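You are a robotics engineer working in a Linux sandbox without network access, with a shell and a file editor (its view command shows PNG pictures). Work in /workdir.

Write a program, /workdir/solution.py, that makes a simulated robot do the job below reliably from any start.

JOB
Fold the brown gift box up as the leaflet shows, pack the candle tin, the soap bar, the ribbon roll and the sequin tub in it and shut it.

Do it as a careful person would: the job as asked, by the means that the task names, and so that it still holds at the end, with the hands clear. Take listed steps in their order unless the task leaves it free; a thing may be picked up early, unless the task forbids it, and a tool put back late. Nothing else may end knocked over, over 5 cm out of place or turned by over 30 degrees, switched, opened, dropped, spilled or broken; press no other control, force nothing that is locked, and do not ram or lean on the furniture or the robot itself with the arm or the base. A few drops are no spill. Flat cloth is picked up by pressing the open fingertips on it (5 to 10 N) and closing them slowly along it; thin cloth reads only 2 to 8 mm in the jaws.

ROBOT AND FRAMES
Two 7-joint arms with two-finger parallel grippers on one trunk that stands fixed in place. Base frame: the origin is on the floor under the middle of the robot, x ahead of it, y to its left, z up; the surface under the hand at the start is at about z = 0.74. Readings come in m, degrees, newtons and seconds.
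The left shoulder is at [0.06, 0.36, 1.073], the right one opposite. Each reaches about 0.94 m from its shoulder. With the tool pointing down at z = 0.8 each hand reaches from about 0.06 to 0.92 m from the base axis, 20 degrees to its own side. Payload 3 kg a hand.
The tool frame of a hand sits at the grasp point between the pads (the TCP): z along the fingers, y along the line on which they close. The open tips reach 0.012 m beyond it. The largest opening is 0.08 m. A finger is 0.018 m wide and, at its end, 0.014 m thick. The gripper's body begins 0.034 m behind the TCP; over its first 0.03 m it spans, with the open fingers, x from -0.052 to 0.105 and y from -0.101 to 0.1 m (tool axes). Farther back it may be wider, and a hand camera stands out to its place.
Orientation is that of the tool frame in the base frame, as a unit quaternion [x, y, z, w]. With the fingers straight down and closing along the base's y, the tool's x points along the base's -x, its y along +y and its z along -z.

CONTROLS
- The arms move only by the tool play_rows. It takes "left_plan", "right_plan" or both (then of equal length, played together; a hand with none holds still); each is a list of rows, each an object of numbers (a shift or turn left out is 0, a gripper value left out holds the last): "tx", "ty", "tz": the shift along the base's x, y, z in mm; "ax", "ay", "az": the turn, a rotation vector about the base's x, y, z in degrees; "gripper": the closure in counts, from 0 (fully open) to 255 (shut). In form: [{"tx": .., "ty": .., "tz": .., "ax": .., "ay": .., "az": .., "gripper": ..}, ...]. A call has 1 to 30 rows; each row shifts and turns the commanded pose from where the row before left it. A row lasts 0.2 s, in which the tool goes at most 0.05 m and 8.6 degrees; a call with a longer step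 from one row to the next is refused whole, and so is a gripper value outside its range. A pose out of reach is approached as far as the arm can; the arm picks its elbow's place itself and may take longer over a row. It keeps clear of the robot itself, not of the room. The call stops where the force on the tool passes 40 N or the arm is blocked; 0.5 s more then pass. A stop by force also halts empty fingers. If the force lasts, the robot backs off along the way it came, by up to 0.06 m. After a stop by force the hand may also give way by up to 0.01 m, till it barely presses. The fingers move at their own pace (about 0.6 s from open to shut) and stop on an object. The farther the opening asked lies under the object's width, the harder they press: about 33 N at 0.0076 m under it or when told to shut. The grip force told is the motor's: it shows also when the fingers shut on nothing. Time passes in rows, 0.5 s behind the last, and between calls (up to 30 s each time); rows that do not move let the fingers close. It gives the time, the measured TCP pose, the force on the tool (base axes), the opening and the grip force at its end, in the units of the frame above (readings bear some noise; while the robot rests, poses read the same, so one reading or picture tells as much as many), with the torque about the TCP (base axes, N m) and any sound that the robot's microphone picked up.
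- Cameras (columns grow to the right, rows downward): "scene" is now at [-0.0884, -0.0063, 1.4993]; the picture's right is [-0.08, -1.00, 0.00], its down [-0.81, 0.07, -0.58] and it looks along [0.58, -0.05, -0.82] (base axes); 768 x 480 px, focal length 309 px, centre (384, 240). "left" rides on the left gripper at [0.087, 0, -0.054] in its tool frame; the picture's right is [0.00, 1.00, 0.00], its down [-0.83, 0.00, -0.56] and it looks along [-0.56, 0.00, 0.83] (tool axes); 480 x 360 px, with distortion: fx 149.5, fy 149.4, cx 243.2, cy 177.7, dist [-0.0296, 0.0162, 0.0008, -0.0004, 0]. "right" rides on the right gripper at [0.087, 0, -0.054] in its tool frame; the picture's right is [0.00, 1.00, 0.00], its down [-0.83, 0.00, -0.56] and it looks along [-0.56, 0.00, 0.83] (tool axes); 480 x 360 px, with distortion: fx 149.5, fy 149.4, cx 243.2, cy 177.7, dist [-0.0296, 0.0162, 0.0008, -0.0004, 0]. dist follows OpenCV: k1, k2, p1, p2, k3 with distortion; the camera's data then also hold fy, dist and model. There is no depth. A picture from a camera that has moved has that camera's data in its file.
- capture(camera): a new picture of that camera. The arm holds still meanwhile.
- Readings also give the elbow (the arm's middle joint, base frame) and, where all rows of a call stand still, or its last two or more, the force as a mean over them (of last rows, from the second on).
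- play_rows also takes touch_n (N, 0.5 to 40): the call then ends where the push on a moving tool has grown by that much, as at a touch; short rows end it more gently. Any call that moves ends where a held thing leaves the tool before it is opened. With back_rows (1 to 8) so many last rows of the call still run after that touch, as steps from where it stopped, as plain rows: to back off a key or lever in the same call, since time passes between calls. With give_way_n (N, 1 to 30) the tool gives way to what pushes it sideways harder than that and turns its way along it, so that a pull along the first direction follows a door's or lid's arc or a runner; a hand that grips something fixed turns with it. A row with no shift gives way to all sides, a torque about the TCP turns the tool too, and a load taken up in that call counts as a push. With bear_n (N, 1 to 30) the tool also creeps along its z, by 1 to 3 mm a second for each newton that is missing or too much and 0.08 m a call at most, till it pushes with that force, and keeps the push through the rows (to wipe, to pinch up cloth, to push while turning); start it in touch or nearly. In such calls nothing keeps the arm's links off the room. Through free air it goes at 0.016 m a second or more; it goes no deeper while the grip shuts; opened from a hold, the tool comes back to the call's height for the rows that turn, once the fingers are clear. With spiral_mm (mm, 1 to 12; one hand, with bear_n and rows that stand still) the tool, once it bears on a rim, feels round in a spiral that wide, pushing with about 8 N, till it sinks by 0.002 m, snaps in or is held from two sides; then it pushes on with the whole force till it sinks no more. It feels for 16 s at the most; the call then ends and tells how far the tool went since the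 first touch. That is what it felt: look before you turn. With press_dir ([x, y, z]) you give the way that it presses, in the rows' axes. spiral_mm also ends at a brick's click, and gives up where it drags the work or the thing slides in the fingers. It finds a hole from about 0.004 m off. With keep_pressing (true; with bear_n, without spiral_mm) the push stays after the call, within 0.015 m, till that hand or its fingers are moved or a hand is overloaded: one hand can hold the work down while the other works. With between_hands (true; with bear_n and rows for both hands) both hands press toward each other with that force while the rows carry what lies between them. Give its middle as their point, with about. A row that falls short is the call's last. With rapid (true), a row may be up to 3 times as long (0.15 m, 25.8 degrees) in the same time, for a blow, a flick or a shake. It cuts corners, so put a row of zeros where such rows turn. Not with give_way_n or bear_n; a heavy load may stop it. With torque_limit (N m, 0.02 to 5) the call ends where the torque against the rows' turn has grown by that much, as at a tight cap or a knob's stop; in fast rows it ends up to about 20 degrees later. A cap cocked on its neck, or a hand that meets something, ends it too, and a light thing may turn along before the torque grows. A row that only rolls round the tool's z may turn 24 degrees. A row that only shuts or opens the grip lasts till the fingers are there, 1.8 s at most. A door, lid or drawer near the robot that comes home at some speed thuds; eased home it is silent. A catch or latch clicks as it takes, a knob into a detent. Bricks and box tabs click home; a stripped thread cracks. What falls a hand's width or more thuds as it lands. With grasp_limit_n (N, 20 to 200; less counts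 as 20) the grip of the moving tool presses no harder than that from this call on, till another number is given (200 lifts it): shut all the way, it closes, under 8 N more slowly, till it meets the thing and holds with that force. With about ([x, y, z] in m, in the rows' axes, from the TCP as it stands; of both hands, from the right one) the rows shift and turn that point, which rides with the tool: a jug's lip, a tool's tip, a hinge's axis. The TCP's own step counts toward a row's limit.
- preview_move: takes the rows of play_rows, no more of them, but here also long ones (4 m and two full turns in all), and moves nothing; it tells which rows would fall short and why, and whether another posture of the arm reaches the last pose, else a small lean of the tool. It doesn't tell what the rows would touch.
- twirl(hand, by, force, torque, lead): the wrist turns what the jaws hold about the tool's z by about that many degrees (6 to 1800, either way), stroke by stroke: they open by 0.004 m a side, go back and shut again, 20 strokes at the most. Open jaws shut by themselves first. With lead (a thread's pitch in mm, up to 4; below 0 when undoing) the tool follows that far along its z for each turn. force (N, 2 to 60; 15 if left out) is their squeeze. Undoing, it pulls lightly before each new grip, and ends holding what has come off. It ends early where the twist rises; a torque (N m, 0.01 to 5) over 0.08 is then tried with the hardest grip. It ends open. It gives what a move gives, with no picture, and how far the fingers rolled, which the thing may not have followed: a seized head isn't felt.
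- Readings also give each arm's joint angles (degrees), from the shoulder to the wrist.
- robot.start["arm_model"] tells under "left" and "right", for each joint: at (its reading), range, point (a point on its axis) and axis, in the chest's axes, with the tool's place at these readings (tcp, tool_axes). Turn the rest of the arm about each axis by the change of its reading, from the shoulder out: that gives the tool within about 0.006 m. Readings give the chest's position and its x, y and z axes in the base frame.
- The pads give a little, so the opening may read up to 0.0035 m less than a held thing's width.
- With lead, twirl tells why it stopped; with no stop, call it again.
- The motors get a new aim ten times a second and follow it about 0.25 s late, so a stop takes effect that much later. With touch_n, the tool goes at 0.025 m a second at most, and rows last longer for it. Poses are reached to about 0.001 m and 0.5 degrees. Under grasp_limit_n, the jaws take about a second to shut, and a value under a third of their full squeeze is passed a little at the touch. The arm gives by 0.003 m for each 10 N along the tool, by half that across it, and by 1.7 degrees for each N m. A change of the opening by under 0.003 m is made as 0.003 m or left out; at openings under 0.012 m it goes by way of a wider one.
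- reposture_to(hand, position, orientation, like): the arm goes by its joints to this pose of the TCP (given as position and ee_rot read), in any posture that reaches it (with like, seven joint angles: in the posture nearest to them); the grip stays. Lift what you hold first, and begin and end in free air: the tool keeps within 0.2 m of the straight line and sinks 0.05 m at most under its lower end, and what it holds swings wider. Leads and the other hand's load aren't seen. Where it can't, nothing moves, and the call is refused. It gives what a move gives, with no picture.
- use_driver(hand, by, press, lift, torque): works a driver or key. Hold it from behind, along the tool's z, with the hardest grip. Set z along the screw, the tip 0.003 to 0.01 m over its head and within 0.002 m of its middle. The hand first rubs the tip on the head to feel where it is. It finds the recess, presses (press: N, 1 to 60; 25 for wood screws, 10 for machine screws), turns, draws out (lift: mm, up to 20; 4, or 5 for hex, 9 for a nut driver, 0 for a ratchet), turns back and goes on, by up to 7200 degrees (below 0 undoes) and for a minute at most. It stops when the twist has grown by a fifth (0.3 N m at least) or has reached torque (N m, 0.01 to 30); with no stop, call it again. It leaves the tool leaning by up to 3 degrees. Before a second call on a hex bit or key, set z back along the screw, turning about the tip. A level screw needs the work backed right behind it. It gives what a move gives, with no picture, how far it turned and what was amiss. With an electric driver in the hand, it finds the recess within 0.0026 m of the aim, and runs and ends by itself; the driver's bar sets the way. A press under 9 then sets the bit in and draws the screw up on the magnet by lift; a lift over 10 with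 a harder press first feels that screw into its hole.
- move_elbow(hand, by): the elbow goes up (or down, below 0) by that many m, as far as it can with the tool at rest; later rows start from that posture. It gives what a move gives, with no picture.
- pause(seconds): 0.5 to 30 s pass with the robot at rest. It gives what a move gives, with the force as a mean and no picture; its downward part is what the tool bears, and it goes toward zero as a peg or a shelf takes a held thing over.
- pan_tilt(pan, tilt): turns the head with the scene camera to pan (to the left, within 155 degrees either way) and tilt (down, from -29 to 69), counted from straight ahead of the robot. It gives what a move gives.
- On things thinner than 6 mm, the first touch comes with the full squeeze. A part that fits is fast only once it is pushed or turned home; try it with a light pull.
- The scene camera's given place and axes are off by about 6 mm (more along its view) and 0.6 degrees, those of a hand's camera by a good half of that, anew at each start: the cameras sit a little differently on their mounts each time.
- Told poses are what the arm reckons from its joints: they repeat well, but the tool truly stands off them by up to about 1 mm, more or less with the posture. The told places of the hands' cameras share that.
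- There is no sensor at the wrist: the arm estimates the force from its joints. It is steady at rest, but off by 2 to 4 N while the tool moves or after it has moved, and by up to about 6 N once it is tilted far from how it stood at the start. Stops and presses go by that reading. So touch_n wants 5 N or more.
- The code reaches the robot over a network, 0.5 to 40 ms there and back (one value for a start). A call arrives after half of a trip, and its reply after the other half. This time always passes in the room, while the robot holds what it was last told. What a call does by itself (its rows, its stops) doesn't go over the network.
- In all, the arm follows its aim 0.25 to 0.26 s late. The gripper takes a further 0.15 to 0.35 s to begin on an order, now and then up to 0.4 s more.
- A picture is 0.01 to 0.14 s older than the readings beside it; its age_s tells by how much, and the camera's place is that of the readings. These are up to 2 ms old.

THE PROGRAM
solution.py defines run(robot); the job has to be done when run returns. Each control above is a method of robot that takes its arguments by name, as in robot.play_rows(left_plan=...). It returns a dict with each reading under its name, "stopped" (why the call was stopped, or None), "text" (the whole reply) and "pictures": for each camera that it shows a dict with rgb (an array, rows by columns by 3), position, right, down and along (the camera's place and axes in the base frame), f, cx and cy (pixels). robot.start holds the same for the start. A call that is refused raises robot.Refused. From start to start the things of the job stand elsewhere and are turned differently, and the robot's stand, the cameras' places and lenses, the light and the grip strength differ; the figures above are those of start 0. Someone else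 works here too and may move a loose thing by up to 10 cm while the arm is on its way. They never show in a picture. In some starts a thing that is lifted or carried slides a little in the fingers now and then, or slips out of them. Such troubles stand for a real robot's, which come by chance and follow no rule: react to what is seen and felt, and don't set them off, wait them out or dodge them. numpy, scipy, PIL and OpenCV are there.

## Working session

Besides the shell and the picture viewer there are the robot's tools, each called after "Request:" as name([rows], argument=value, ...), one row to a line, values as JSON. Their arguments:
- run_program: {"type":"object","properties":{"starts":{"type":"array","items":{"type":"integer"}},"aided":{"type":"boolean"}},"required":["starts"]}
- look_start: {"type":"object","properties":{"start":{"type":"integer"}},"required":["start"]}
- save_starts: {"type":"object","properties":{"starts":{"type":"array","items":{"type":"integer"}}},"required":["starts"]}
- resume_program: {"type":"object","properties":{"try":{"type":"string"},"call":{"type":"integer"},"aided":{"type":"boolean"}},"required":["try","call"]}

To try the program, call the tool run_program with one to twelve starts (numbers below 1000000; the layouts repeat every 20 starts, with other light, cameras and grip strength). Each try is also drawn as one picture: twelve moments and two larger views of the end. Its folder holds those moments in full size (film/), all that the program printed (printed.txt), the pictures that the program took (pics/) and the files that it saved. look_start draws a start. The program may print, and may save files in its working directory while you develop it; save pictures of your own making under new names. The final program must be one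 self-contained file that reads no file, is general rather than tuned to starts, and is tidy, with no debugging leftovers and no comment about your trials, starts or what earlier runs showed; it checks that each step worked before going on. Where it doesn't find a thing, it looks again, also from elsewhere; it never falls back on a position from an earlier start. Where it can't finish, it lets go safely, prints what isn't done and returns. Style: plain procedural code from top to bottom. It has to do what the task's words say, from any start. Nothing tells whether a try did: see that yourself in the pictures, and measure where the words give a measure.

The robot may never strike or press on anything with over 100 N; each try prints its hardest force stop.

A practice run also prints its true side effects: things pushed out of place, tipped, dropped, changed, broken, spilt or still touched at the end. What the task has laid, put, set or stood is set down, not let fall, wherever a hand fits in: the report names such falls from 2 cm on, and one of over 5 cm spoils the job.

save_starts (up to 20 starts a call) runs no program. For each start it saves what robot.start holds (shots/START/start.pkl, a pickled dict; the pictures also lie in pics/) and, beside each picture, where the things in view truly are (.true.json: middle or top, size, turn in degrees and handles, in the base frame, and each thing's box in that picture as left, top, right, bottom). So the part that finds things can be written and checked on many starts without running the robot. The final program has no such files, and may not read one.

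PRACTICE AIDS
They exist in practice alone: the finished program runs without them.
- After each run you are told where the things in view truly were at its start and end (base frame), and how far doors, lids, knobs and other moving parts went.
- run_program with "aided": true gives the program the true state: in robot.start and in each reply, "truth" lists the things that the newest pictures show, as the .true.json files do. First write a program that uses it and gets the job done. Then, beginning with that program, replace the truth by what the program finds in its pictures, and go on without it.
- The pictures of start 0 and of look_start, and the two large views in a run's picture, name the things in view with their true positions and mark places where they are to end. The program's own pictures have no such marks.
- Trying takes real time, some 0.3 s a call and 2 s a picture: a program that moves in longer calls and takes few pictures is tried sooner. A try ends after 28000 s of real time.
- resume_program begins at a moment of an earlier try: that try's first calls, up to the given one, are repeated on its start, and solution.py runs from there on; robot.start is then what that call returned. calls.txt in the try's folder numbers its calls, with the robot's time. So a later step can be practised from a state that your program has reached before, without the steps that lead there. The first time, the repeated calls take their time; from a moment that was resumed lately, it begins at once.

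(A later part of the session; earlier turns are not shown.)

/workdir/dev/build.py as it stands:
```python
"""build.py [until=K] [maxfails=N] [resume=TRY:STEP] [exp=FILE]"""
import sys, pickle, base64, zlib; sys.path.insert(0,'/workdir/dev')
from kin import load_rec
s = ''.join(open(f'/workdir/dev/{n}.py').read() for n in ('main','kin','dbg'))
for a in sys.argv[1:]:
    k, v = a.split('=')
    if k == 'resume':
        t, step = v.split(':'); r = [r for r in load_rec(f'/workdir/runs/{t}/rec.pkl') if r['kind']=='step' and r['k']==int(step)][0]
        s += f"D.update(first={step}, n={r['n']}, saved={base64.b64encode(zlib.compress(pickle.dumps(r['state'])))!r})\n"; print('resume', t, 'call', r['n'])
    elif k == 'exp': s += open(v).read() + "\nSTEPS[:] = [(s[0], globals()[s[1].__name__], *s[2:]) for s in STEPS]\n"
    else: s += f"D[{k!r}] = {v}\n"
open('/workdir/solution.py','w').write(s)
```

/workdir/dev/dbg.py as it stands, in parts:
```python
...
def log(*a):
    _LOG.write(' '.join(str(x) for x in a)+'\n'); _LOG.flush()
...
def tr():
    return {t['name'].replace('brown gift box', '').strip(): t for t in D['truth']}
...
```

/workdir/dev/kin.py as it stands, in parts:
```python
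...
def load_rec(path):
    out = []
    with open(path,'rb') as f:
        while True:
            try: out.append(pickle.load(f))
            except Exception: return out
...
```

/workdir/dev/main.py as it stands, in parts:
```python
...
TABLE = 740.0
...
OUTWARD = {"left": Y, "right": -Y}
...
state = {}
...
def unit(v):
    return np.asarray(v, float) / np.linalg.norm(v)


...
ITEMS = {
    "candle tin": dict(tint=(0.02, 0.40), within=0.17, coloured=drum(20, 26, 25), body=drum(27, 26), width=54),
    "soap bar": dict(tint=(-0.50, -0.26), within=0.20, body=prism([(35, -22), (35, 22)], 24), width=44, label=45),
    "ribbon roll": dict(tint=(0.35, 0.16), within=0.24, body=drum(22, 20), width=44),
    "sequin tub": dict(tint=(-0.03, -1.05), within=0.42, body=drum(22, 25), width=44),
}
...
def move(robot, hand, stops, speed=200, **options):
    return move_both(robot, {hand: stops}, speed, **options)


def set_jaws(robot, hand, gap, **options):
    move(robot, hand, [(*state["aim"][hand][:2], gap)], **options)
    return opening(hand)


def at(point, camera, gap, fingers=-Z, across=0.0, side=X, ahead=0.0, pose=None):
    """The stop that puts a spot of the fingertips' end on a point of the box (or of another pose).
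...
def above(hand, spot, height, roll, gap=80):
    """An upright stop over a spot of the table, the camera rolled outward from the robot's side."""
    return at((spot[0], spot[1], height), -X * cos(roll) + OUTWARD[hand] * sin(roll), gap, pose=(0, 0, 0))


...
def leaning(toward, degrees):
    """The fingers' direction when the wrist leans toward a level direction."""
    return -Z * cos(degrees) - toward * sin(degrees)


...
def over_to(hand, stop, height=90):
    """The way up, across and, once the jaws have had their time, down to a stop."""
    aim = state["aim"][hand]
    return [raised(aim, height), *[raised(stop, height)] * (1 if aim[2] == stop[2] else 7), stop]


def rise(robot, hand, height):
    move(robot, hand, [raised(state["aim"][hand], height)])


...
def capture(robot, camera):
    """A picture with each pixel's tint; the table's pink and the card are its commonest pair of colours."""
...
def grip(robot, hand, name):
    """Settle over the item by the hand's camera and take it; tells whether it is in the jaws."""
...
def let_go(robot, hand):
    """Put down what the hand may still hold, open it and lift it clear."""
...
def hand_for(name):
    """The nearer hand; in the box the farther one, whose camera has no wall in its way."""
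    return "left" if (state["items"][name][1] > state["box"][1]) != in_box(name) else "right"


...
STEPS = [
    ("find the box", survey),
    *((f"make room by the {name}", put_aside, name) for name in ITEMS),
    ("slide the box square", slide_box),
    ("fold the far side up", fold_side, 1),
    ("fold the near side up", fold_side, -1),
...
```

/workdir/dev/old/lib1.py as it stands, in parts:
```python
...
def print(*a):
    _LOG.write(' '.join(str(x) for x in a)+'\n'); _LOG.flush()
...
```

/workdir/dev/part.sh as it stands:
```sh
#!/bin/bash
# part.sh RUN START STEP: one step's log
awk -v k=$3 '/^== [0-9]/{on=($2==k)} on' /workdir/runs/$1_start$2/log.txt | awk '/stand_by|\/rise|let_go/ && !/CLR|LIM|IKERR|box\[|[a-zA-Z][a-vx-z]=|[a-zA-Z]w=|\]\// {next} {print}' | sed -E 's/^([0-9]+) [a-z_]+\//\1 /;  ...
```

```bash
cd /workdir; dev/part.sh 094 107 11; echo; dev/part.sh 094 107 18 | head -40; echo; dev/part.sh 094 109 15 | head -40
```

```text
== 11 raise_back_wall
  track2 moved 1.2 pose [633.0 -59.9 -0.8] err [-0.4 0.3 0.2]
322 raise_back_wall l [18.8 400.4 162.4] F[0.7 0.2 1.5] w=79.5
323 raise_back_wall r [0.5 -89.2 46.8] F[-1.9 0.3 1.2] w=39.9
324 set_jaws r [-0.3 -89.3 46.1] F[-1.0 0.3 1.7] w=9.6
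325 raise_back_wall r [-0.1 -62.1 105.1] F[-1.5 0.2 0.1] w=9.6 box[0.5 8.4 0.3] tilt=20
326 raise_back_wall r [-0.3 -88.7 47.4] F[-2.2 -1.4 1.9] w=9.6 box[0.8 0.9 0.2]
327 set_jaws r [-0.2 -89.5 47.1] F[-1.9 0.1 0.6] w=39.6
  track2 moved 1.3 pose [633.4 -60.7 -0.9] err [-0.4 -0.7 -0.4]
335 hold r [-97.0 -58.9 108.0] F[-1.7 0.9 2.1] w=0.0
336 hold r [-97.7 -58.5 73.4] F[-1.7 1.2 1.3] w=0.0
337 hold r [-96.9 -59.6 67.1] F[-2.2 2.2 19.5] w=0.0
338 hold_box r [-96.4 -58.7 67.2] F[-3.3 1.6 14.5] w=0.0
  track1 moved 1.1 pose [632.8 -60.6 -1.2] err [-1.0 -0.6 -0.6]
340 swing_lid l [-0.0 383.9 200.1] F[0.1 1.7 1.7] w=0.0 bw=12
341 swing_lid l [0.3 384.6 25.6] F[1.1 2.5 2.2] w=0.0
342 swing_lid l [-0.9 173.1 246.7] F[1.1 4.6 2.5] w=0.0 lid=11
343 swing_lid l [0.1 54.0 232.7] F[1.3 2.7 2.9] w=0.0 lid=18 tilt=2
  card share 1.00
345 raise_back_wall l [-0.1 295.5 172.9] F[0.4 1.5 3.0] w=0.0 lid=4
346 raise_back_wall l [-0.2 383.8 25.0] F[0.5 1.0 1.1] w=0.0 bw=34
347 open_lid l [-0.8 112.6 104.4] F[2.8 -0.5 0.1] w=0.0
348 open_lid l [-0.2 192.1 36.6] F[0.3 1.0 0.1] w=0.0 bw=1 lid=2
349 open_lid l [-1.0 174.5 68.1] F[1.2 1.2 0.4] w=0.0

== 18 pack sequin tub
  track2 moved 0.6 pose [632.1 -61.9 0.2] err [-0.7 0.1 -0.5] Rw=88 flap=77
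541 grip l [152.1 526.5 87.4] F[0.7 1.2 1.8] w=79.9
  spot sequin tub True [781.7 465.3 69.6] err [-0.3 0.3]
543 grip l [151.8 527.7 44.6] F[0.6 0.2 2.3] w=62.0
  spot sequin tub True [781.9 465.8 85.9] err [-0.1 0.8]
545 grip l [151.4 527.2 21.1] F[1.6 -0.2 2.4] w=62.0
546 set_jaws l [151.4 527.2 21.2] F[1.6 -0.3 2.3] w=42.9
547 carry l [151.2 526.8 120.3] F[1.0 0.8 1.1] w=19.5 sequ[202.5 530.3 22.0]/87
  !! ['stopped in row 4 (left hand): the held thing left the tool; the commanded pose is now the measured one']
== FAILED
== 18 pack sequin tub
  track2 moved 0.4 pose [632.3 -62.2 0.2] err [-0.5 -0.2 -0.4] Rw=88 flap=77
562 grip l [152.2 528.1 87.3] F[0.0 0.7 1.3] w=79.9
  spot sequin tub True [839.8 462.2 84.7] err [6.8 -6.8]
564 grip l [209.9 524.1 87.0] F[0.9 0.7 2.2] w=79.9
  spot sequin tub True [829.8 462.8 85.5] err [-3.2 -6.2]
566 grip l [199.5 524.8 43.6] F[-0.2 0.5 2.9] w=62.0
  spot sequin tub True [830.5 459.3 92.7] err [-2.5 -9.7]
568 grip l [199.4 524.9 20.0] F[1.4 0.9 2.3] w=62.0
569 set_jaws l [199.3 524.9 20.0] F[1.5 1.0 2.3] w=25.1 sequ[199.7 539.5 22.0]/91
571 set_jaws l [199.3 524.9 19.9] F[1.4 1.0 2.3] w=65.0 sequ[198.7 541.5 22.0]/87
== FAILED
== 18 pack sequin tub
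  track2 moved 0.6 pose [632.2 -61.9 0.3] err [-0.6 0.1 -0.3] Rw=88 flap=77
584 grip l [201.2 520.4 87.9] F[1.5 0.4 2.1] w=79.9
  spot sequin tub True [826.5 475.1 121.8] err [-2.5 -4.9]
586 grip l [197.3 536.4 87.8] F[0.6 0.4 1.1] w=79.9
  spot sequin tub True [827.2 473.0 93.0] err [-1.8 -7.0]
588 grip l [198.2 533.9 44.0] F[0.5 0.1 1.8] w=62.0
  spot sequin tub True [826.5 469.7 106.7] err [-2.5 -10.3]
590 grip l [198.2 534.1 20.6] F[-0.2 1.4 2.8] w=62.0
591 set_jaws l [197.7 534.3 20.5] F[0.6 0.7 1.0] w=25.1 sequ[197.9 542.8 22.0]/90
593 set_jaws l [197.8 534.3 20.5] F[0.6 0.7 0.9] w=65.0 sequ[195.8 540.8 22.0]/87
== FAILED
== 18 pack sequin tub
  track2 moved 0.2 pose [632.2 -61.9 0.2] err [-0.6 0.1 -0.4] Rw=88 flap=77
606 grip l [196.1 530.8 86.2] F[0.0 1.7 1.0] w=79.9
  spot sequin tub True [822.0 473.7 104.7] err [-3.0 -6.3]
608 grip l [191.5 534.4 44.1] F[0.0 0.5 2.3] w=62.0

== 15 pack candle tin
  track2 moved 0.1 pose [398.3 6.0 179.3] err [0.1 1.0 -0.2] flap=78 top=88
421 grip r [227.9 518.0 87.6] F[1.1 3.7 -0.7] w=79.7
  spot candle tin True [617.8 -512.7 90.3] err [-0.2 1.3]
423 grip r [225.9 515.6 44.3] F[-2.3 3.4 -0.9] w=72.5
  spot candle tin True [618.4 -512.3 90.0] err [0.4 1.7]
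425 grip r [226.3 515.4 20.6] F[-1.2 4.4 -0.9] w=72.5
426 set_jaws r [226.3 515.4 20.7] F[-1.1 4.4 -0.7] w=52.8
427 carry r [218.3 515.8 124.3] F[1.0 3.2 -2.6] w=39.8 cand[223.5 519.2 27.0]/88
  !! ['stopped in row 5 (right hand): the held thing left the tool; the commanded pose is now the measured one']
== FAILED
== 15 pack candle tin
  track2 moved 0.3 pose [398.1 6.0 179.3] err [0.1 0.8 0.1] flap=78 top=88
442 grip r [218.7 516.4 86.3] F[-0.6 3.0 -2.6] w=79.7
  spot candle tin False
444 look_down l [-1.1 -293.5 287.1] F[-0.7 -2.0 1.0] w=79.4 r [5.9 306.2 285.6] F[-1.3 3.2 -1.4] w=79.7
  spot candle tin False
447 look_down l [65.0 -444.9 287.0] F[0.8 -1.2 0.4] w=79.4 r [76.7 455.8 286.4] F[-0.6 4.4 -3.3] w=79.7
  spot candle tin True [605.6 -519.6 93.3] err [-9.4 -3.6]
450 grip r [215.1 523.7 86.4] F[-0.1 4.0 -0.5] w=79.7
  spot candle tin False
452 look_down l [-1.2 -293.9 286.5] F[-1.0 -2.5 -2.5] w=79.4 r [7.1 306.3 285.7] F[0.7 3.1 -4.0] w=79.7
  spot candle tin False
455 look_down l [64.8 -444.9 286.9] F[-0.1 -1.4 0.5] w=79.4 r [76.4 456.2 286.2] F[-1.5 2.8 -0.4] w=79.7
  spot candle tin True [605.1 -520.0 103.1] err [-9.9 -4.0]
458 grip r [214.5 522.9 86.4] F[-0.6 1.2 -2.2] w=79.7
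  spot candle tin False
460 look_down l [-1.2 -293.9 286.5] F[0.4 -0.7 0.3] w=79.4 r [7.0 307.0 286.1] F[2.6 4.8 -2.2] w=79.7
  spot candle tin False
463 look_down l [65.4 -444.7 286.6] F[1.3 -3.0 1.4] w=79.4 r [76.6 455.8 286.3] F[0.8 3.2 -2.4] w=79.7
  spot candle tin True [605.2 -520.1 108.3] err [-9.8 -4.1]
466 grip r [213.6 523.5 85.2] F[-0.6 2.1 -1.6] w=79.7
  spot candle tin False
468 look_down l [-1.4 -294.0 286.6] F[2.6 -0.6 0.6] w=79.4 r [6.4 306.2 285.8] F[1.1 4.9 -1.1] w=79.7
  spot candle tin False
471 look_down l [65.1 -445.0 286.9] F[1.3 -0.4 0.2] w=79.4 r [76.1 455.9 285.9] F[-0.9 3.8 -2.0] w=79.7
  spot candle tin True [605.4 -519.6 113.9] err [-9.6 -3.6]
474 grip r [213.3 523.5 85.5] F[0.3 2.2 -2.5] w=79.7
  spot candle tin False
476 look_down l [-1.4 -293.6 287.0] F[-1.2 -2.6 0.7] w=79.4 r [5.7 306.5 285.3] F[-1.4 2.5 -3.4] w=79.7
```

```bash
cd /workdir; for f in runs/*/log.txt; do grep -B2 "left the tool" $f | sed 's/ |.*//' | grep -v '^--' | sed -E "s/; the commanded.*//; s/F\[[^]]*\]//; s/ t=[0-9]+//" | tr '\n' ' ' | sed "s|^|$(basename $(dirname $f)) |;s/$/\n/"; done | cut -c1-420; head -5 runs/085_start125/calls.txt; grep -l "left the tool" runs/08[245]*/calls.txt
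```

```text
026_start8 close 14 32.0 r [ 23.6 -78.2  23.8]  w=33.0 Lbe=-2 Ls=89 Rs=89 fw=88 in=72 top=81 2.5   !! ['stopped in row 3 (right hand): the held thing left the tool 
063_start8 417 grip/set_jaws l [203.9 548.8 20.5]  w=42.9 418 pack/carry l [147.4 520.9 124.3]  w=20.2 sequ[126.2 556.6 12.0]/0   !! ['heard: thud', 'stopped in row 8 (left hand): the held thing left the tool 
065_start8 377 grip/set_jaws r [34.9 -422.1 20.7]  w=43.8 378 pack/carry r [34.8 -421.8 91.2]  w=31.4 soap[35.0 -416.2 12.0]/0   !! ['stopped in row 4 (right hand): the held thing left the tool 
068_start10 232 roll_front_wall l [31.6 -78.6 29.6]  w=28.9 in=57 233 roll_front_wall/seat_tabs l [31.5 -89.0 30.3]  w=11.6 (hold F[0.2 1.8 2.0]) fw=90 in=108 top=70   !! ['stopped in row 10 (left hand): the held thing left the tool 
069_start0 231 roll_front_wall/seat_tabs r [31.4 -86.3 31.0]  w=32.4 232 roll_front_wall/seat_tabs r [31.4 -88.2 28.8]  w=11.5 (hold F[-0.5 0.2 9.0]) in=104 top=75 CLR 24 8.25 8.10   !! ['stopped in row 11 (right hand): the held thing left the tool 
071_start13 247 roll_front_wall/seat_tabs r [32.2 -84.4 32.0]  w=31.7 fw=88 in=88 top=68 248 roll_front_wall/seat_tabs r [32.4 -88.4 28.4]  w=11.7 (hold F[-0.6 -0.3 3.4]) fw=90 in=109 top=69 CLR 24 8.25 8.10   !! ['stopped in row 11 (right hand): the held thing left the tool 
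072_start4 258 roll_front_wall/seat_tabs r [30.5 -86.6 31.9]  w=32.4 259 roll_front_wall/seat_tabs r [30.8 -88.7 28.7]  w=12.1 (hold F[-0.2 -0.5 2.1]) CLR 23 8.25 8.10   !! ['stopped in row 11 (right hand): the held thing left the tool 
072_start7 359 roll_front_wall/seat_tabs r [32.6 -86.0 31.3]  w=32.1 360 roll_front_wall/seat_tabs r [33.1 -88.1 28.5]  w=11.9 (hold F[0.9 0.6 0.5]) in=108   !! ['stopped in row 11 (right hand): the held thing left the tool 
076_start14 230 roll_front_wall r [31.3 -78.1 31.3]  w=29.4 in=54 CLR 24 8.25 8.10 231 roll_front_wall/seat_tabs r [30.4 -88.8 29.5]  w=9.2 (hold F[0.7 2.7 3.4]) fw=90 in=108 top=72 CLR 25 8.25 8.10   !! ['stopped in row 10 (right hand): the held thing left the tool 
076_start17 236 roll_front_wall r [30.8 -78.8 29.6]  w=28.6 in=56 237 roll_front_wall/seat_tabs r [30.0 -89.3 28.8]  w=12.2 (hold F[2.4 -1.5 1.7]) fw=90 in=107 top=70   !! ['stopped in row 10 (right hand): the held thing left the tool 
077_start6 480 grip/set_jaws l [122.2 512.5 20.1]  w=42.6 481 pack/carry l [48.2 293.7 125.0]  w=38.7 sequ[75.5 402.6 14.0]/178 LIM 6 l4   !! ['stopped in row 13 (left hand): the held thing left the tool 
079_start23 17 grip/set_jaws l [-95.0 509.6 20.7]  w=40.3 LIM 6 l4 18 put_aside/carry l [-70.2 635.3 56.5]  w=30.4 ribb[-76.6 601.2 10.0]/0 LIM 5 l4   !! ['stopped in row 8 (left hand): the held thing left the tool 
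079_start31 216 roll_front_wall r [31.4 -78.0 30.3]  w=28.5 in=55 CLR 24 8.25 8.10 217 <genexpr>/seat_tabs r [30.3 -88.4 30.0]  w=12.3 (hold F[0.4 -0.1 0.3]) in=100 top=79 box[-1.2 0.8 -0.3] CLR 25 8.25 8.10   !! ['stopped in row 10 (right hand): the held thing left the tool 
083_start100 219 roll_front_wall r [33.0 -78.8 29.9]  w=29.5 in=58 220 <genexpr>/seat_tabs r [31.6 -89.2 30.6]  w=12.1 (hold F[-0.4 0.6 5.8]) fw=90 in=109 top=70 box[-1.9 -0.5 -0.4]   !! ['stopped in row 10 (right hand): the held thing left the tool 
083_start114 217 roll_front_wall r [32.0 -78.2 30.8]  w=28.5 in=56 CLR 24 8.25 8.10 218 <genexpr>/seat_tabs r [29.8 -87.6 29.5]  w=11.8 (hold F[-0.3 -0.6 0.2]) fw=90 in=106 top=70 CLR 24 8.25 8.10   !! ['stopped in row 10 (right hand): the held thing left the tool 
083_start117 228 roll_front_wall r [31.2 -78.2 29.9]  w=28.8 in=57 229 <genexpr>/seat_tabs r [30.7 -87.6 29.6]  w=12.2 (hold F[1.1 0.2 3.4]) in=106 top=70 box[-1.2 0.2 -0.2]   !! ['stopped in row 10 (right hand): the held thing left the tool 439 grip/set_jaws r [285.6 -358.2 20.6]  w=43.8 440 pack/carry r [72.3 -224.2 92.5]  w=32.6 soap[96.2 -254.7 12.0]/0   !! ['stopped in row 14 (right hand): the held thing left th
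093_start117 443 grip/set_jaws r [-2.8 -346.8 20.1]  w=53.1 LIM 5 r4 444 pack/carry r [-1.5 -336.6 92.0]  w=32.3 cand[-9.4 -376.4 13.0]/0 LIM 5 r4   !! ['stopped in row 5 (right hand): the held thing left the tool 
094_start107 546 grip/set_jaws l [151.4 527.2 21.2]  w=42.9 547 pack/carry l [151.2 526.8 120.3]  w=19.5 sequ[202.5 530.3 22.0]/87   !! ['stopped in row 4 (left hand): the held thing left the tool 
094_start109 240 <genexpr>/seat_tabs l [31.5 -86.0 32.9]  w=31.7 in=105 241 <genexpr>/seat_tabs l [32.1 -88.6 29.5]  w=11.5 (hold F[-1.8 3.2 7.1]) fw=90 in=108   !! ['stopped in row 11 (left hand): the held thing left the tool 426 grip/set_jaws r [226.3 515.4 20.7]  w=52.8 427 pack/carry r [218.3 515.8 124.3]  w=39.8 cand[223.5 519.2 27.0]/88   !! ['stopped in row 5 (right hand): the held thing left the tool 
094_start114 495 grip/set_jaws l [132.7 524.0 20.0]  w=43.0 496 pack/carry l [53.6 298.6 125.2]  w=17.9 sequ[86.5 504.8 12.0]/0   !! ['stopped in row 14 (left hand): the held thing left the tool 
1 0.0 s capture
2 5.1 s play_rows
3 5.1 s capture
4 5.1 s capture
5 5.2 s capture
```

```bash
cd /workdir; ls runs/094_start109/pics | sed -n '1,6p'; dev/py - <<'E'
from kin import load_rec
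import glob
for d,ns in (('094_start109',(422,443,445,446,448,449,451)),('094_start107',(542,563,565,567))):
    R=[r for r in load_rec(f'runs/{d}/rec.pkl') if r['kind']=='capture']
    P=sorted(glob.glob(f'runs/{d}/pics/*.png'))
    print(len(R),len(P))
    for i,r in enumerate(R):
        if r['n'] in ns: print(r['n'], r['camera'], i, P[i+len(P)-len(R)])
E
```

```text
000_left.json
000_left.png
000_right.json
000_right.png
000_scene.json
000_scene.png
180 183
422 right 67 runs/094_start109/pics/473_right.png
443 right 71 runs/094_start109/pics/494_right.png
445 left 72 runs/094_start109/pics/496_left.png
446 right 73 runs/094_start109/pics/497_right.png
448 left 74 runs/094_start109/pics/499_left.png
449 right 75 runs/094_start109/pics/500_right.png
451 right 76 runs/094_start109/pics/503_right.png
116 119
542 left 93 runs/094_start107/pics/597_left.png
563 left 97 runs/094_start107/pics/619_left.png
565 left 98 runs/094_start107/pics/621_left.png
567 left 99 runs/094_start107/pics/623_left.png
```

```bash
cd /workdir; python3 - <<'E'
from PIL import Image
fs=['094_start109/pics/473_right','094_start109/pics/494_right','094_start109/pics/500_right','094_start107/pics/597_left','094_start107/pics/619_left','094_start107/pics/621_left']
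M=Image.new('RGB',(3*560,2*560))
for i,f in enumerate(fs):
    im=Image.open(f'runs/{f}.png')
    box=(170,100,310,240) if i!=2 else (170,90,310,230)
    M.paste(im.crop(box).resize((560,560),Image.LANCZOS),(i%3*560,i//3*560))
M.save('/tmp/a.png')
E
```

```text
(no output)
```

View /tmp/a.png

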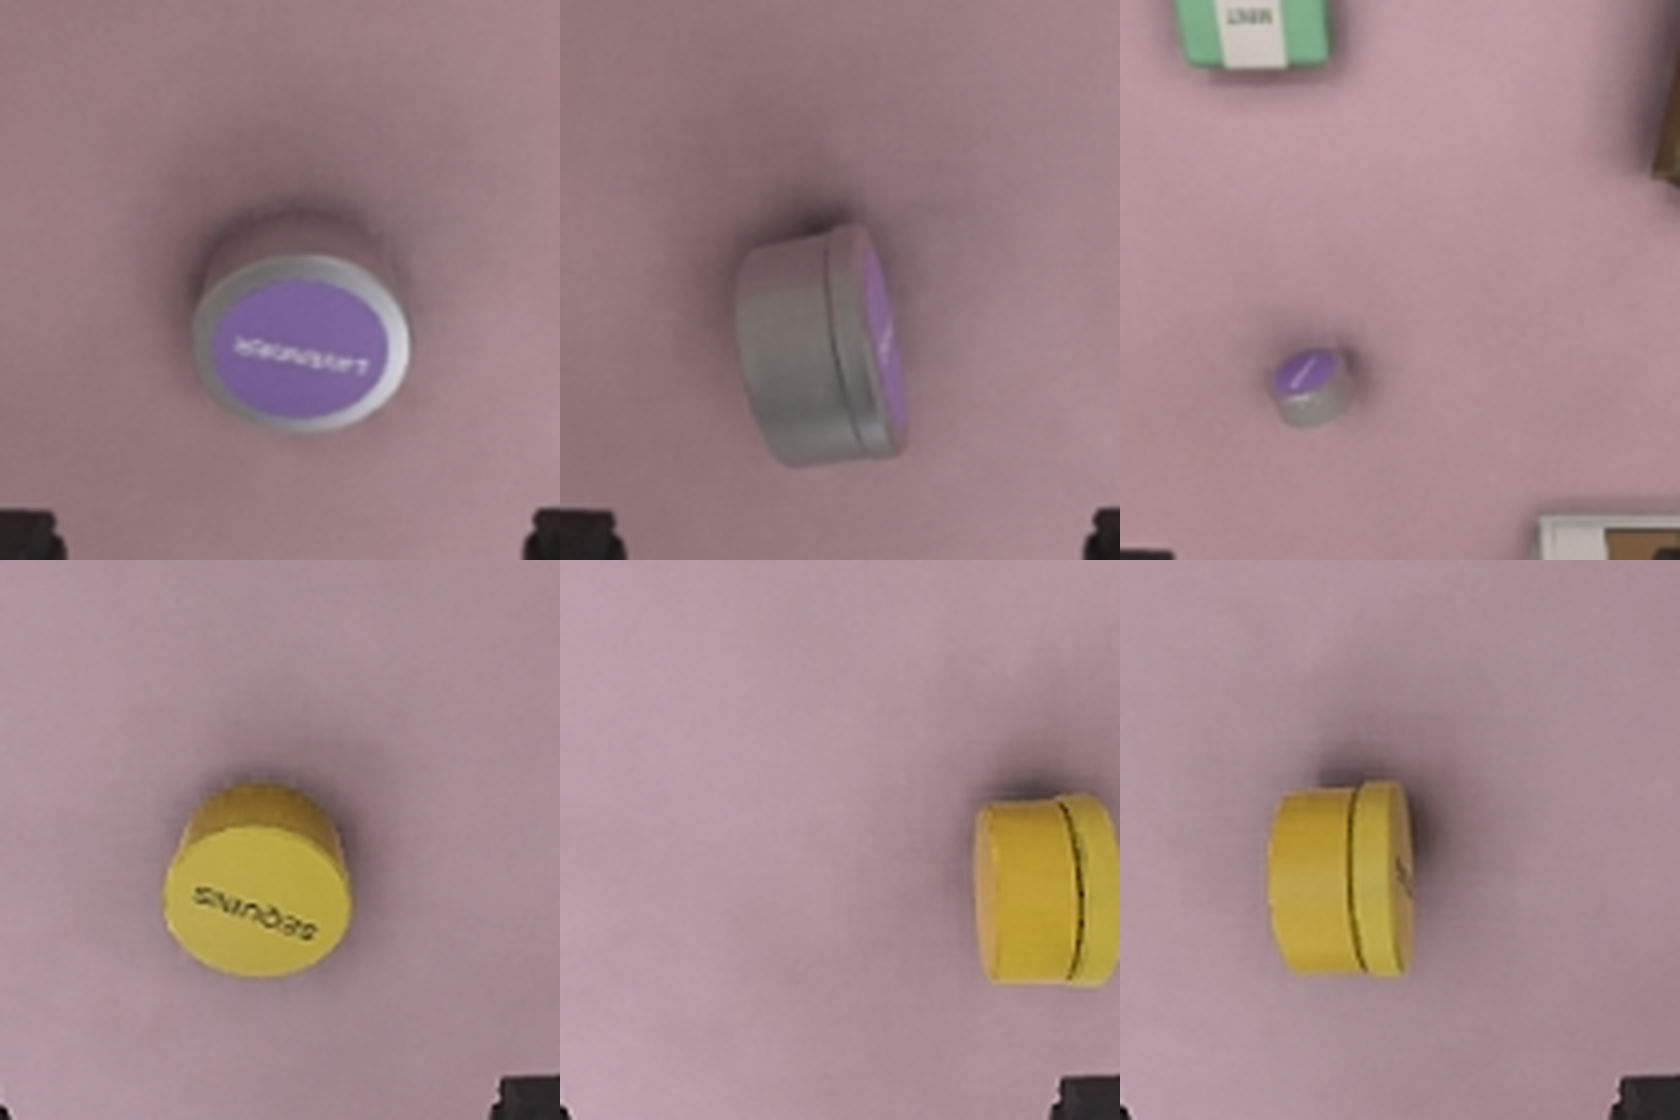

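```bash
cd /workdir; cat dev/vis.py; cat runs/094_start109/pics/494_right.json | head -c 900
```

```text
import json, numpy as np, cv2
from PIL import Image
def load(path):
    c = json.load(open(path+'.json'))
    c['rgb'] = np.array(Image.open(path+'.png').convert('RGB'))
    for k in ('position','right','down','along'): c[k] = np.array(c[k])
    return c
def project(c, P):
    d = P - c['position']
    z = d @ c['along']; x = d @ c['right']/z; y = d @ c['down']/z
    if 'dist' in c:
        k1,k2,p1,p2,k3 = c['dist']; r2 = x*x+y*y
        s = 1+k1*r2+k2*r2**2+k3*r2**3
        x, y = x*s+2*p1*x*y+p2*(r2+2*x*x), y*s+p1*(r2+2*y*y)+2*p2*x*y
    return np.stack([c['cx']+c['f']*x, c['cy']+c.get('fy',c['f'])*y], -1)
def ortho(c, o, yaw, xr, yr, res, z):
    ys = np.arange(yr[0], yr[1], res); xs = np.arange(xr[0], xr[1], res)
    Y, X = np.meshgrid(ys, xs)
    co, si = np.cos(yaw), np.sin(yaw)
    P = np.stack([o[0]+co*X-si*Y, o[1]+si*X+co*Y, np.full_like(X, z)], -1)
    uv = (project(c, P)-0.5).astype(np.float32)
    return cv2.remap(c['rgb'], uv[...,0], uv[...,1], cv2.INTER_CUBIC)
{"position": [0.612, -0.6009, 0.8802], "right": [-1.0, -0.0032, 0.0066], "down": [0.001, 0.8284, 0.5602], "along": [-0.0072, 0.5601, -0.8283], "f": 149.5, "cx": 243.2, "cy": 177.7, "fy": 149.4, "dist": [-0.0296, 0.0162, 0.0008, -0.0004, 0], "model": "radial", "age_s": 0.09}
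```

```bash
cd /workdir; cp dev/main.py dev/old/v094.py; cat > /tmp/e.py <<'E'

def views(robot, hand, name):
    capture(robot, hand); capture(robot, 'scene')
    if name not in tr(): return None
    c = np.array(tr()[name]['centre']) * 1000
    log('ITEM', name, tr()[name])
    for roll, h, off in ((90, 75, 0), (45, 75, 0), (0, 75, 0), (0, 130, 40), (90, 130, -30)):
        move(robot, hand, over_to(hand, above(hand, c + off * X, h, roll), 100))
        capture(robot, hand)
    for ahead, spread in ((110, 300), (180, 450)):
        move(robot, hand, [above(hand, max(400, state['edge'] + ahead) * X + spread * OUTWARD[hand], 275, 0)])
        capture(robot, hand)
    return c

def stand_up(robot, name):
    hand = hand_for(name)
    other = 'left' if hand == 'right' else 'right'
    move(robot, other, over_to(other, above(other, 450 * X + 400 * OUTWARD[other], 275, 0), 200))
    if not grip(robot, hand, name):
        let_go(robot, hand); return True
    place, axes, _ = state['aim'][hand]
    cam = unit(axes[:, 0] * [1, 1, 0])
    def stop(lean, h, gap):
        s = at((0, 0, 0), cam, gap, leaning(-cam, lean), pose=(0, 0, 0))
        return np.array([place[0], place[1], TABLE + h]), s[1], gap
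    move(robot, hand, [stop(0, 40, 0), stop(40, 45, 0), stop(70, 50, 0)])
    move(robot, hand, [stop(70, ITEMS[name]['width'] / 2 + 8, 0)], touch_n=8)
    set_jaws(robot, hand, 80)
    rise(robot, hand, 100)
    move(robot, hand, [stop(0, 110, 80)])
    c = views(robot, hand, name)
    if c is None: return True
    push = lambda d: at((*(c + d * cam)[:2], ITEMS[name]['width'] - 9), cam, 0, pose=(0, 0, 0))
    move(robot, hand, over_to(hand, push(-36), 100))
    move(robot, hand, [push(10)], touch_n=8)
    rise(robot, hand, 110); set_jaws(robot, hand, 80)
    views(robot, hand, name)
    return True

STEPS[1:] = [('x', stand_up, n) for n in ITEMS]
E
python3 dev/build.py maxfails=3 exp=/tmp/e.py
```

```text
(no output)
```

Request:
run_program(starts=[109,122,137,134], aided=true)

```text
start 109: the program ran to its end; ended at 264 s after 206 calls; force stops 0; side effects: none; picture: runs/095_start109/film.png
truly, at the start (base frame, m): brown gift box middle [0.554, -0.063, 0.741], turned 167.0 degrees; candle tin middle [0.618, -0.514, 0.753], turned -13.0 degrees; brown gift box inside top [0.554, -0.065, 0.743], turned 167.0 degrees; soap bar middle [0.401, -0.49, 0.752], turned 167.0 degrees; ribbon roll middle [0.372, 0.219, 0.75], turned 139.0 degrees; sequin tub middle [0.421, 0.382, 0.752], turned -159.0 degrees; brown gift box lid flap middle [0.481, -0.395, 0.741], turned to 0.0 degrees (shut 90.0, open 0.0); brown gift box lid middle [0.504, -0.289, 0.741], turned to 0.0 degrees (shut 90.0, open 0.0); brown gift box right lid wing middle [0.393, -0.268, 0.741], turned to 0.0 degrees (shut 90.0, open 0.0); brown gift box inner wall middle [0.593, 0.11, 0.741], turned to -0.0 degrees (shut 90.0, open 0.0); brown gift box left lid wing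 middle [0.613, -0.317, 0.741], turned to 0.0 degrees (shut 90.0, open 0.0); brown gift box wall top middle [0.587, 0.081, 0.741], turned to -0.0 degrees (shut 90.0, open 0.0); brown gift box front wall middle [0.58, 0.052, 0.741], turned to -0.0 degrees (shut 90.0, open 0.0); brown gift box right front ear middle [0.46, 0.078, 0.741], turned to -0.0 degrees (shut 90.0, open 0.0); brown gift box back wall middle [0.529, -0.179, 0.741], turned to -0.0 degrees (shut 90.0, open 0.0); brown gift box left front ear middle [0.7, 0.025, 0.741], turned to -0.0 degrees (shut 90.0, open 0.0)
truly, at the end (base frame, m): brown gift box middle [0.554, -0.063, 0.741], turned 167.0 degrees; candle tin middle [0.63, -0.549, 0.753], turned 12.0 degrees; brown gift box inside top [0.554, -0.065, 0.743], turned 167.0 degrees; soap bar middle [0.361, -0.479, 0.752], turned 167.0 degrees; ribbon roll middle [0.374, 0.255, 0.75], turned 133.0 degrees; sequin tub middle [0.425, 0.408, 0.761], turned -179.0 degrees; brown gift box lid flap middle [0.481, -0.395, 0.741], turned to 0.0 degrees (shut 90.0, open 0.0); brown gift box lid middle [0.504, -0.289, 0.741], turned to 0.0 degrees (shut 90.0, open 0.0); brown gift box right lid wing middle [0.393, -0.268, 0.741], turned to 0.0 degrees (shut 90.0, open 0.0); brown gift box left lid wing middle [0.613, -0.317, 0.741], turned to 0.0 degrees (shut 90.0, open 0.0); brown gift box back wall middle [0.529, -0.179, 0.741], turned to -0.0 degrees (shut 90.0, open 0.0); brown gift box right back ear middle [0.409, -0.151, 0.741], turned to 0.0 degrees (shut 90.0, open 0.0); brown gift box left back ear middle [0.649, -0.205, 0.741], turned to 0.0 degrees (shut 90.0, open 0.0)
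truly, parts that move: brown gift box lid flap turns from 90 (shut) to 0 (open) degrees: 0 at the start, 0 to 0 on the way, 0 at the end; brown gift box lid turns from 90 (shut) to 0 (open) degrees: 0 at the start, 0 to 0 on the way, 0 at the end; brown gift box right lid wing turns from 90 (shut) to 0 (open) degrees: 0 at the start, 0 to 0 on the way, 0 at the end; brown gift box inner wall turns from 90 (shut) to 0 (open) degrees: -0 at the start, -0 to -0 on the way, -0 at the end; brown gift box left lid wing turns from 90 (shut) to 0 (open) degrees: 0 at the start, 0 to 0 on the way, 0 at the end; brown gift box wall top turns from 90 (shut) to 0 (open) degrees: -0 at the start, -0 to -0 on the way, -0 at the end; brown gift box front wall turns from 90 (shut) to 0 (open) degrees: -0 at the start, -0 to -0 on the way, -0 at the end; brown gift box right front ear turns from 90 (shut) to 0 (open) degrees: -0 at the start, -0 to -0 on the way, -0 at the end
The box is folded, packed and shut.

start 122: the program ran to its end; ended at 255 s after 206 calls; force stops 0; side effects: none; picture: runs/095_start122/film.png
truly, at the start (base frame, m): brown gift box middle [0.493, 0.062, 0.741], turned 149.0 degrees; candle tin middle [0.646, -0.44, 0.753], turned 39.0 degrees; brown gift box inside top [0.493, 0.06, 0.743], turned 149.0 degrees; soap bar middle [0.425, -0.457, 0.752], turned -109.0 degrees; ribbon roll middle [0.559, 0.32, 0.75], turned -39.0 degrees; sequin tub middle [0.451, 0.365, 0.752], turned 15.0 degrees; brown gift box left lid wing middle [0.468, -0.198, 0.741], turned to 0.0 degrees (shut 90.0, open 0.0); brown gift box left back ear middle [0.538, -0.103, 0.741], turned to 0.0 degrees (shut 90.0, open 0.0); brown gift box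 lid middle [0.373, -0.136, 0.741], turned to 0.0 degrees (shut 90.0, open 0.0); brown gift box back wall middle [0.432, -0.04, 0.741], turned to -0.0 degrees (shut 90.0, open 0.0); brown gift box inner wall middle [0.586, 0.213, 0.741], turned to -0.0 degrees (shut 90.0, open 0.0); brown gift box wall top middle [0.57, 0.188, 0.741], turned to -0.0 degrees (shut 90.0, open 0.0); brown gift box left side middle [0.599, -0.002, 0.741], turned to -0.0 degrees (shut 90.0, open 0.0); brown gift box front wall middle [0.555, 0.163, 0.741], turned to -0.0 degrees (shut 90.0, open 0.0); brown gift box lid flap middle [0.317, -0.229, 0.741], turned to 0.0 degrees (shut 90.0, open 0.0); brown gift box left front ear middle [0.66, 0.098, 0.741], turned to -0.0 degrees (shut 90.0, open 0.0)
truly, at the end (base frame, m): brown gift box middle [0.493, 0.062, 0.742], turned 149.0 degrees; candle tin middle [0.644, -0.481, 0.753], turned 34.0 degrees; brown gift box inside top [0.493, 0.06, 0.743], turned 149.0 degrees; soap bar middle [0.413, -0.494, 0.752], turned -108.0 degrees; ribbon roll middle [0.561, 0.354, 0.75], turned -46.0 degrees; sequin tub middle [0.413, 0.409, 0.761], turned 176.0 degrees; brown gift box left lid wing middle [0.468, -0.198, 0.741], turned to 0.0 degrees (shut 90.0, open 0.0); brown gift box lid flap middle [0.317, -0.229, 0.741], turned to 0.0 degrees (shut 90.0, open 0.0); brown gift box right front ear middle [0.449, 0.226, 0.742], turned to 0.0 degrees (shut 90.0, open 0.0); brown gift box inner wall middle [0.586, 0.213, 0.742], turned to -0.0 degrees (shut 90.0, open 0.0); brown gift box wall top middle [0.57, 0.188, 0.742], turned to -0.0 degrees (shut 90.0, open 0.0); brown gift box lid middle [0.373, -0.136, 0.741], turned to 0.0 degrees (shut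 90.0, open 0.0); brown gift box front wall middle [0.555, 0.163, 0.742], turned to 0.0 degrees (shut 90.0, open 0.0); brown gift box left back ear middle [0.538, -0.103, 0.742], turned to -0.0 degrees (shut 90.0, open 0.0)
truly, parts that move: brown gift box left lid wing turns from 90 (shut) to 0 (open) degrees: 0 at the start, 0 to 0 on the way, 0 at the end; brown gift box left back ear turns from 90 (shut) to 0 (open) degrees: 0 at the start, 0 to 0 on the way, -0 at the end; brown gift box lid turns from 90 (shut) to 0 (open) degrees: 0 at the start, 0 to 0 on the way, 0 at the end; brown gift box back wall turns from 90 (shut) to 0 (open) degrees: -0 at the start, -0 to -0 on the way, -0 at the end; brown gift box inner wall turns from 90 (shut) to 0 (open) degrees: -0 at the start, -0 to -0 on the way, -0 at the end; brown gift box wall top turns from 90 (shut) to 0 (open) degrees: -0 at the start, -0 to -0 on the way, -0 at the end; brown gift box left side turns from 90 (shut) to 0 (open) degrees: -0 at the start, -0 to -0 on the way, -0 at the end; brown gift box front wall turns from 90 (shut) to 0 (open) degrees: -0 at the start, -0 to -0 on the way, 0 at the end
The box is folded, packed and shut.

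start 137: the program ran to its end; ended at 265 s after 206 calls; force stops 0; side effects: none; picture: runs/095_start137/film.png
truly, at the start (base frame, m): brown gift box middle [0.442, 0.016, 0.741], turned -3.0 degrees; candle tin middle [0.344, -0.355, 0.753], turned 4.0 degrees; brown gift box inside top [0.442, 0.018, 0.743], turned -3.0 degrees; soap bar middle [0.635, -0.272, 0.752], turned 105.0 degrees; ribbon roll middle [0.364, 0.415, 0.75], turned 76.0 degrees; sequin tub middle [0.593, 0.411, 0.752], turned 85.0 degrees; brown gift box lid middle [0.453, 0.247, 0.741], turned to 0.0 degrees (shut 90.0, open 0.0); brown gift box right lid wing middle [0.566, 0.245, 0.741], turned to 0.0 degrees (shut 90.0, open 0.0); brown gift box lid flap middle [0.458, 0.355, 0.741], turned to 0.0 degrees (shut 90.0, open 0.0); brown gift box back wall middle [0.447, 0.134, 0.741], turned to -0.0 degrees (shut 90.0, open 0.0); brown gift box left lid wing middle [0.34, 0.256, 0.741], turned to 0.0 degrees (shut 90.0, open 0.0); brown gift box right front ear middle [0.559, -0.107, 0.741], turned to -0.0 degrees (shut 90.0, open 0.0); brown gift box right back ear middle [0.57, 0.127, 0.741], turned to 0.0 degrees (shut 90.0, open 0.0); brown gift box left back ear middle [0.324, 0.139, 0.741], turned to 0.0 degrees (shut 90.0, open 0.0); brown gift box inner wall middle [0.433, -0.161, 0.741], turned to -0.0 degrees (shut 90.0, open 0.0); brown gift box wall top middle [0.435, -0.132, 0.741], turned to -0.0 degrees (shut 90.0, open 0.0)
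truly, at the end (base frame, m): brown gift box middle [0.442, 0.016, 0.742], turned -3.0 degrees; candle tin middle [0.308, -0.375, 0.753], turned 17.0 degrees; brown gift box inside top [0.442, 0.018, 0.743], turned -3.0 degrees; soap bar middle [0.644, -0.298, 0.752], turned 102.0 degrees; ribbon roll middle [0.364, 0.451, 0.75], turned 76.0 degrees; sequin tub middle [0.608, 0.436, 0.761], turned 5.0 degrees; brown gift box lid flap middle [0.458, 0.355, 0.742], turned to 0.0 degrees (shut 90.0, open 0.0); brown gift box lid middle [0.453, 0.247, 0.741], turned to 0.0 degrees (shut 90.0, open 0.0); brown gift box left lid wing middle [0.341, 0.256, 0.742], turned to 0.0 degrees (shut 90.0, open 0.0); brown gift box inner wall middle [0.434, -0.161, 0.742], turned to 0.0 degrees (shut 90.0, open 0.0); brown gift box right lid wing middle [0.566, 0.245, 0.741], turned to 0.0 degrees (shut 90.0, open 0.0); brown gift box wall top middle [0.435, -0.132, 0.742], turned to 0.2 degrees (shut 90.0, open 0.0); brown gift box front wall middle [0.437, -0.102, 0.742], turned to 0.0 degrees (shut 90.0, open 0.0); brown gift box right front ear middle [0.56, -0.107, 0.742], turned to 0.0 degrees (shut 90.0, open 0.0); brown gift box back wall middle [0.448, 0.134, 0.742], turned to -0.0 degrees (shut 90.0, open 0.0); brown gift box left back ear middle [0.325, 0.139, 0.742], turned to -0.0 degrees (shut 90.0, open 0.0)
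truly, parts that move: brown gift box lid turns from 90 (shut) to 0 (open) degrees: 0 at the start, 0 to 0 on the way, 0 at the end; brown gift box right lid wing turns from 90 (shut) to 0 (open) degrees: 0 at the start, 0 to 0 on the way, 0 at the end; brown gift box lid flap turns from 90 (shut) to 0 (open) degrees: 0 at the start, 0 to 0 on the way, 0 at the end; brown gift box back wall turns from 90 (shut) to 0 (open) degrees: -0 at the start, -0 to -0 on the way, -0 at the end; brown gift box left lid wing turns from 90 (shut) to 0 (open) degrees: 0 at the start, 0 to 0 on the way, 0 at the end; brown gift box right front ear turns from 90 (shut) to 0 (open) degrees: -0 at the start, -0 to -0 on the way, 0 at the end; brown gift box right back ear turns from 90 (shut) to 0 (open) degrees: 0 at the start, 0 to 0 on the way, -0 at the end; brown gift box left back ear turns from 90 (shut) to 0 (open) degrees: 0 at the start, 0 to 0 on the way, -0 at the end
The box is folded, packed and shut.

start 134: the program ran to its end; ended at 261 s after 210 calls; force stops 0; side effects: none; picture: runs/095_start134/film.png
truly, at the start (base frame, m): brown gift box middle [0.643, 0.041, 0.741], turned 28.0 degrees; candle tin middle [0.842, -0.303, 0.753], turned -137.0 degrees; brown gift box inside top [0.643, 0.042, 0.743], turned 28.0 degrees; soap bar middle [0.64, -0.457, 0.752], turned -13.0 degrees; ribbon roll middle [0.597, 0.484, 0.75], turned -75.0 degrees; sequin tub middle [0.722, 0.419, 0.752], turned -93.0 degrees; brown gift box left front ear middle [0.591, -0.121, 0.741], turned to -0.0 degrees (shut 90.0, open 0.0); brown gift box inner wall middle [0.728, -0.116, 0.741], turned to -0.0 degrees (shut 90.0, open 0.0); brown gift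 box wall top middle [0.714, -0.09, 0.741], turned to -0.0 degrees (shut 90.0, open 0.0); brown gift box front wall middle [0.7, -0.063, 0.741], turned to -0.0 degrees (shut 90.0, open 0.0); brown gift box right lid wing middle [0.631, 0.301, 0.741], turned to 0.0 degrees (shut 90.0, open 0.0); brown gift box left side middle [0.535, -0.018, 0.741], turned to 0.0 degrees (shut 90.0, open 0.0); brown gift box lid middle [0.534, 0.244, 0.741], turned to 0.0 degrees (shut 90.0, open 0.0); brown gift box lid flap middle [0.482, 0.34, 0.741], turned to 0.0 degrees (shut 90.0, open 0.0); brown gift box right back ear middle [0.696, 0.203, 0.741], turned to 0.0 degrees (shut 90.0, open 0.0); brown gift box right front ear middle [0.808, -0.004, 0.741], turned to -0.0 degrees (shut 90.0, open 0.0)
truly, at the end (base frame, m): brown gift box middle [0.643, 0.041, 0.741], turned 28.0 degrees; candle tin middle [0.845, -0.337, 0.753], turned 134.0 degrees; brown gift box inside top [0.643, 0.042, 0.743], turned 28.0 degrees; soap bar middle [0.554, -0.377, 0.775], turned 169.0 degrees; ribbon roll middle [0.597, 0.516, 0.75], turned -75.0 degrees; sequin tub middle [0.735, 0.449, 0.761], turned -175.0 degrees; brown gift box right lid wing middle [0.631, 0.301, 0.741], turned to 0.0 degrees (shut 90.0, open 0.0); brown gift box lid flap middle [0.482, 0.34, 0.741], turned to 0.0 degrees (shut 90.0, open 0.0); brown gift box lid middle [0.534, 0.244, 0.741], turned to 0.0 degrees (shut 90.0, open 0.0); brown gift box right back ear middle [0.696, 0.203, 0.741], turned to 0.0 degrees (shut 90.0, open 0.0); brown gift box left front ear middle [0.591, -0.121, 0.741], turned to -0.0 degrees (shut 90.0, open 0.0); brown gift box back wall middle [0.587, 0.145, 0.741], turned to -0.0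 degrees (shut 90.0, open 0.0)
truly, parts that move: brown gift box left front ear turns from 90 (shut) to 0 (open) degrees: -0 at the start, -0 to -0 on the way, -0 at the end; brown gift box inner wall turns from 90 (shut) to 0 (open) degrees: -0 at the start, -0 to -0 on the way, -0 at the end; brown gift box wall top turns from 90 (shut) to 0 (open) degrees: -0 at the start, -0 to -0 on the way, -0 at the end; brown gift box front wall turns from 90 (shut) to 0 (open) degrees: -0 at the start, -0 to -0 on the way, -0 at the end; brown gift box right lid wing turns from 90 (shut) to 0 (open) degrees: 0 at the start, 0 to 0 on the way, 0 at the end; brown gift box left side turns from 90 (shut) to 0 (open) degrees: 0 at the start, 0 to 0 on the way, 0 at the end; brown gift box lid turns from 90 (shut) to 0 (open) degrees: 0 at the start, 0 to 0 on the way, 0 at the end; brown gift box lid flap turns from 90 (shut) to 0 (open) degrees: 0 at the start, 0 to 0 on the way, 0 at the end
The box is folded, packed and shut.
```

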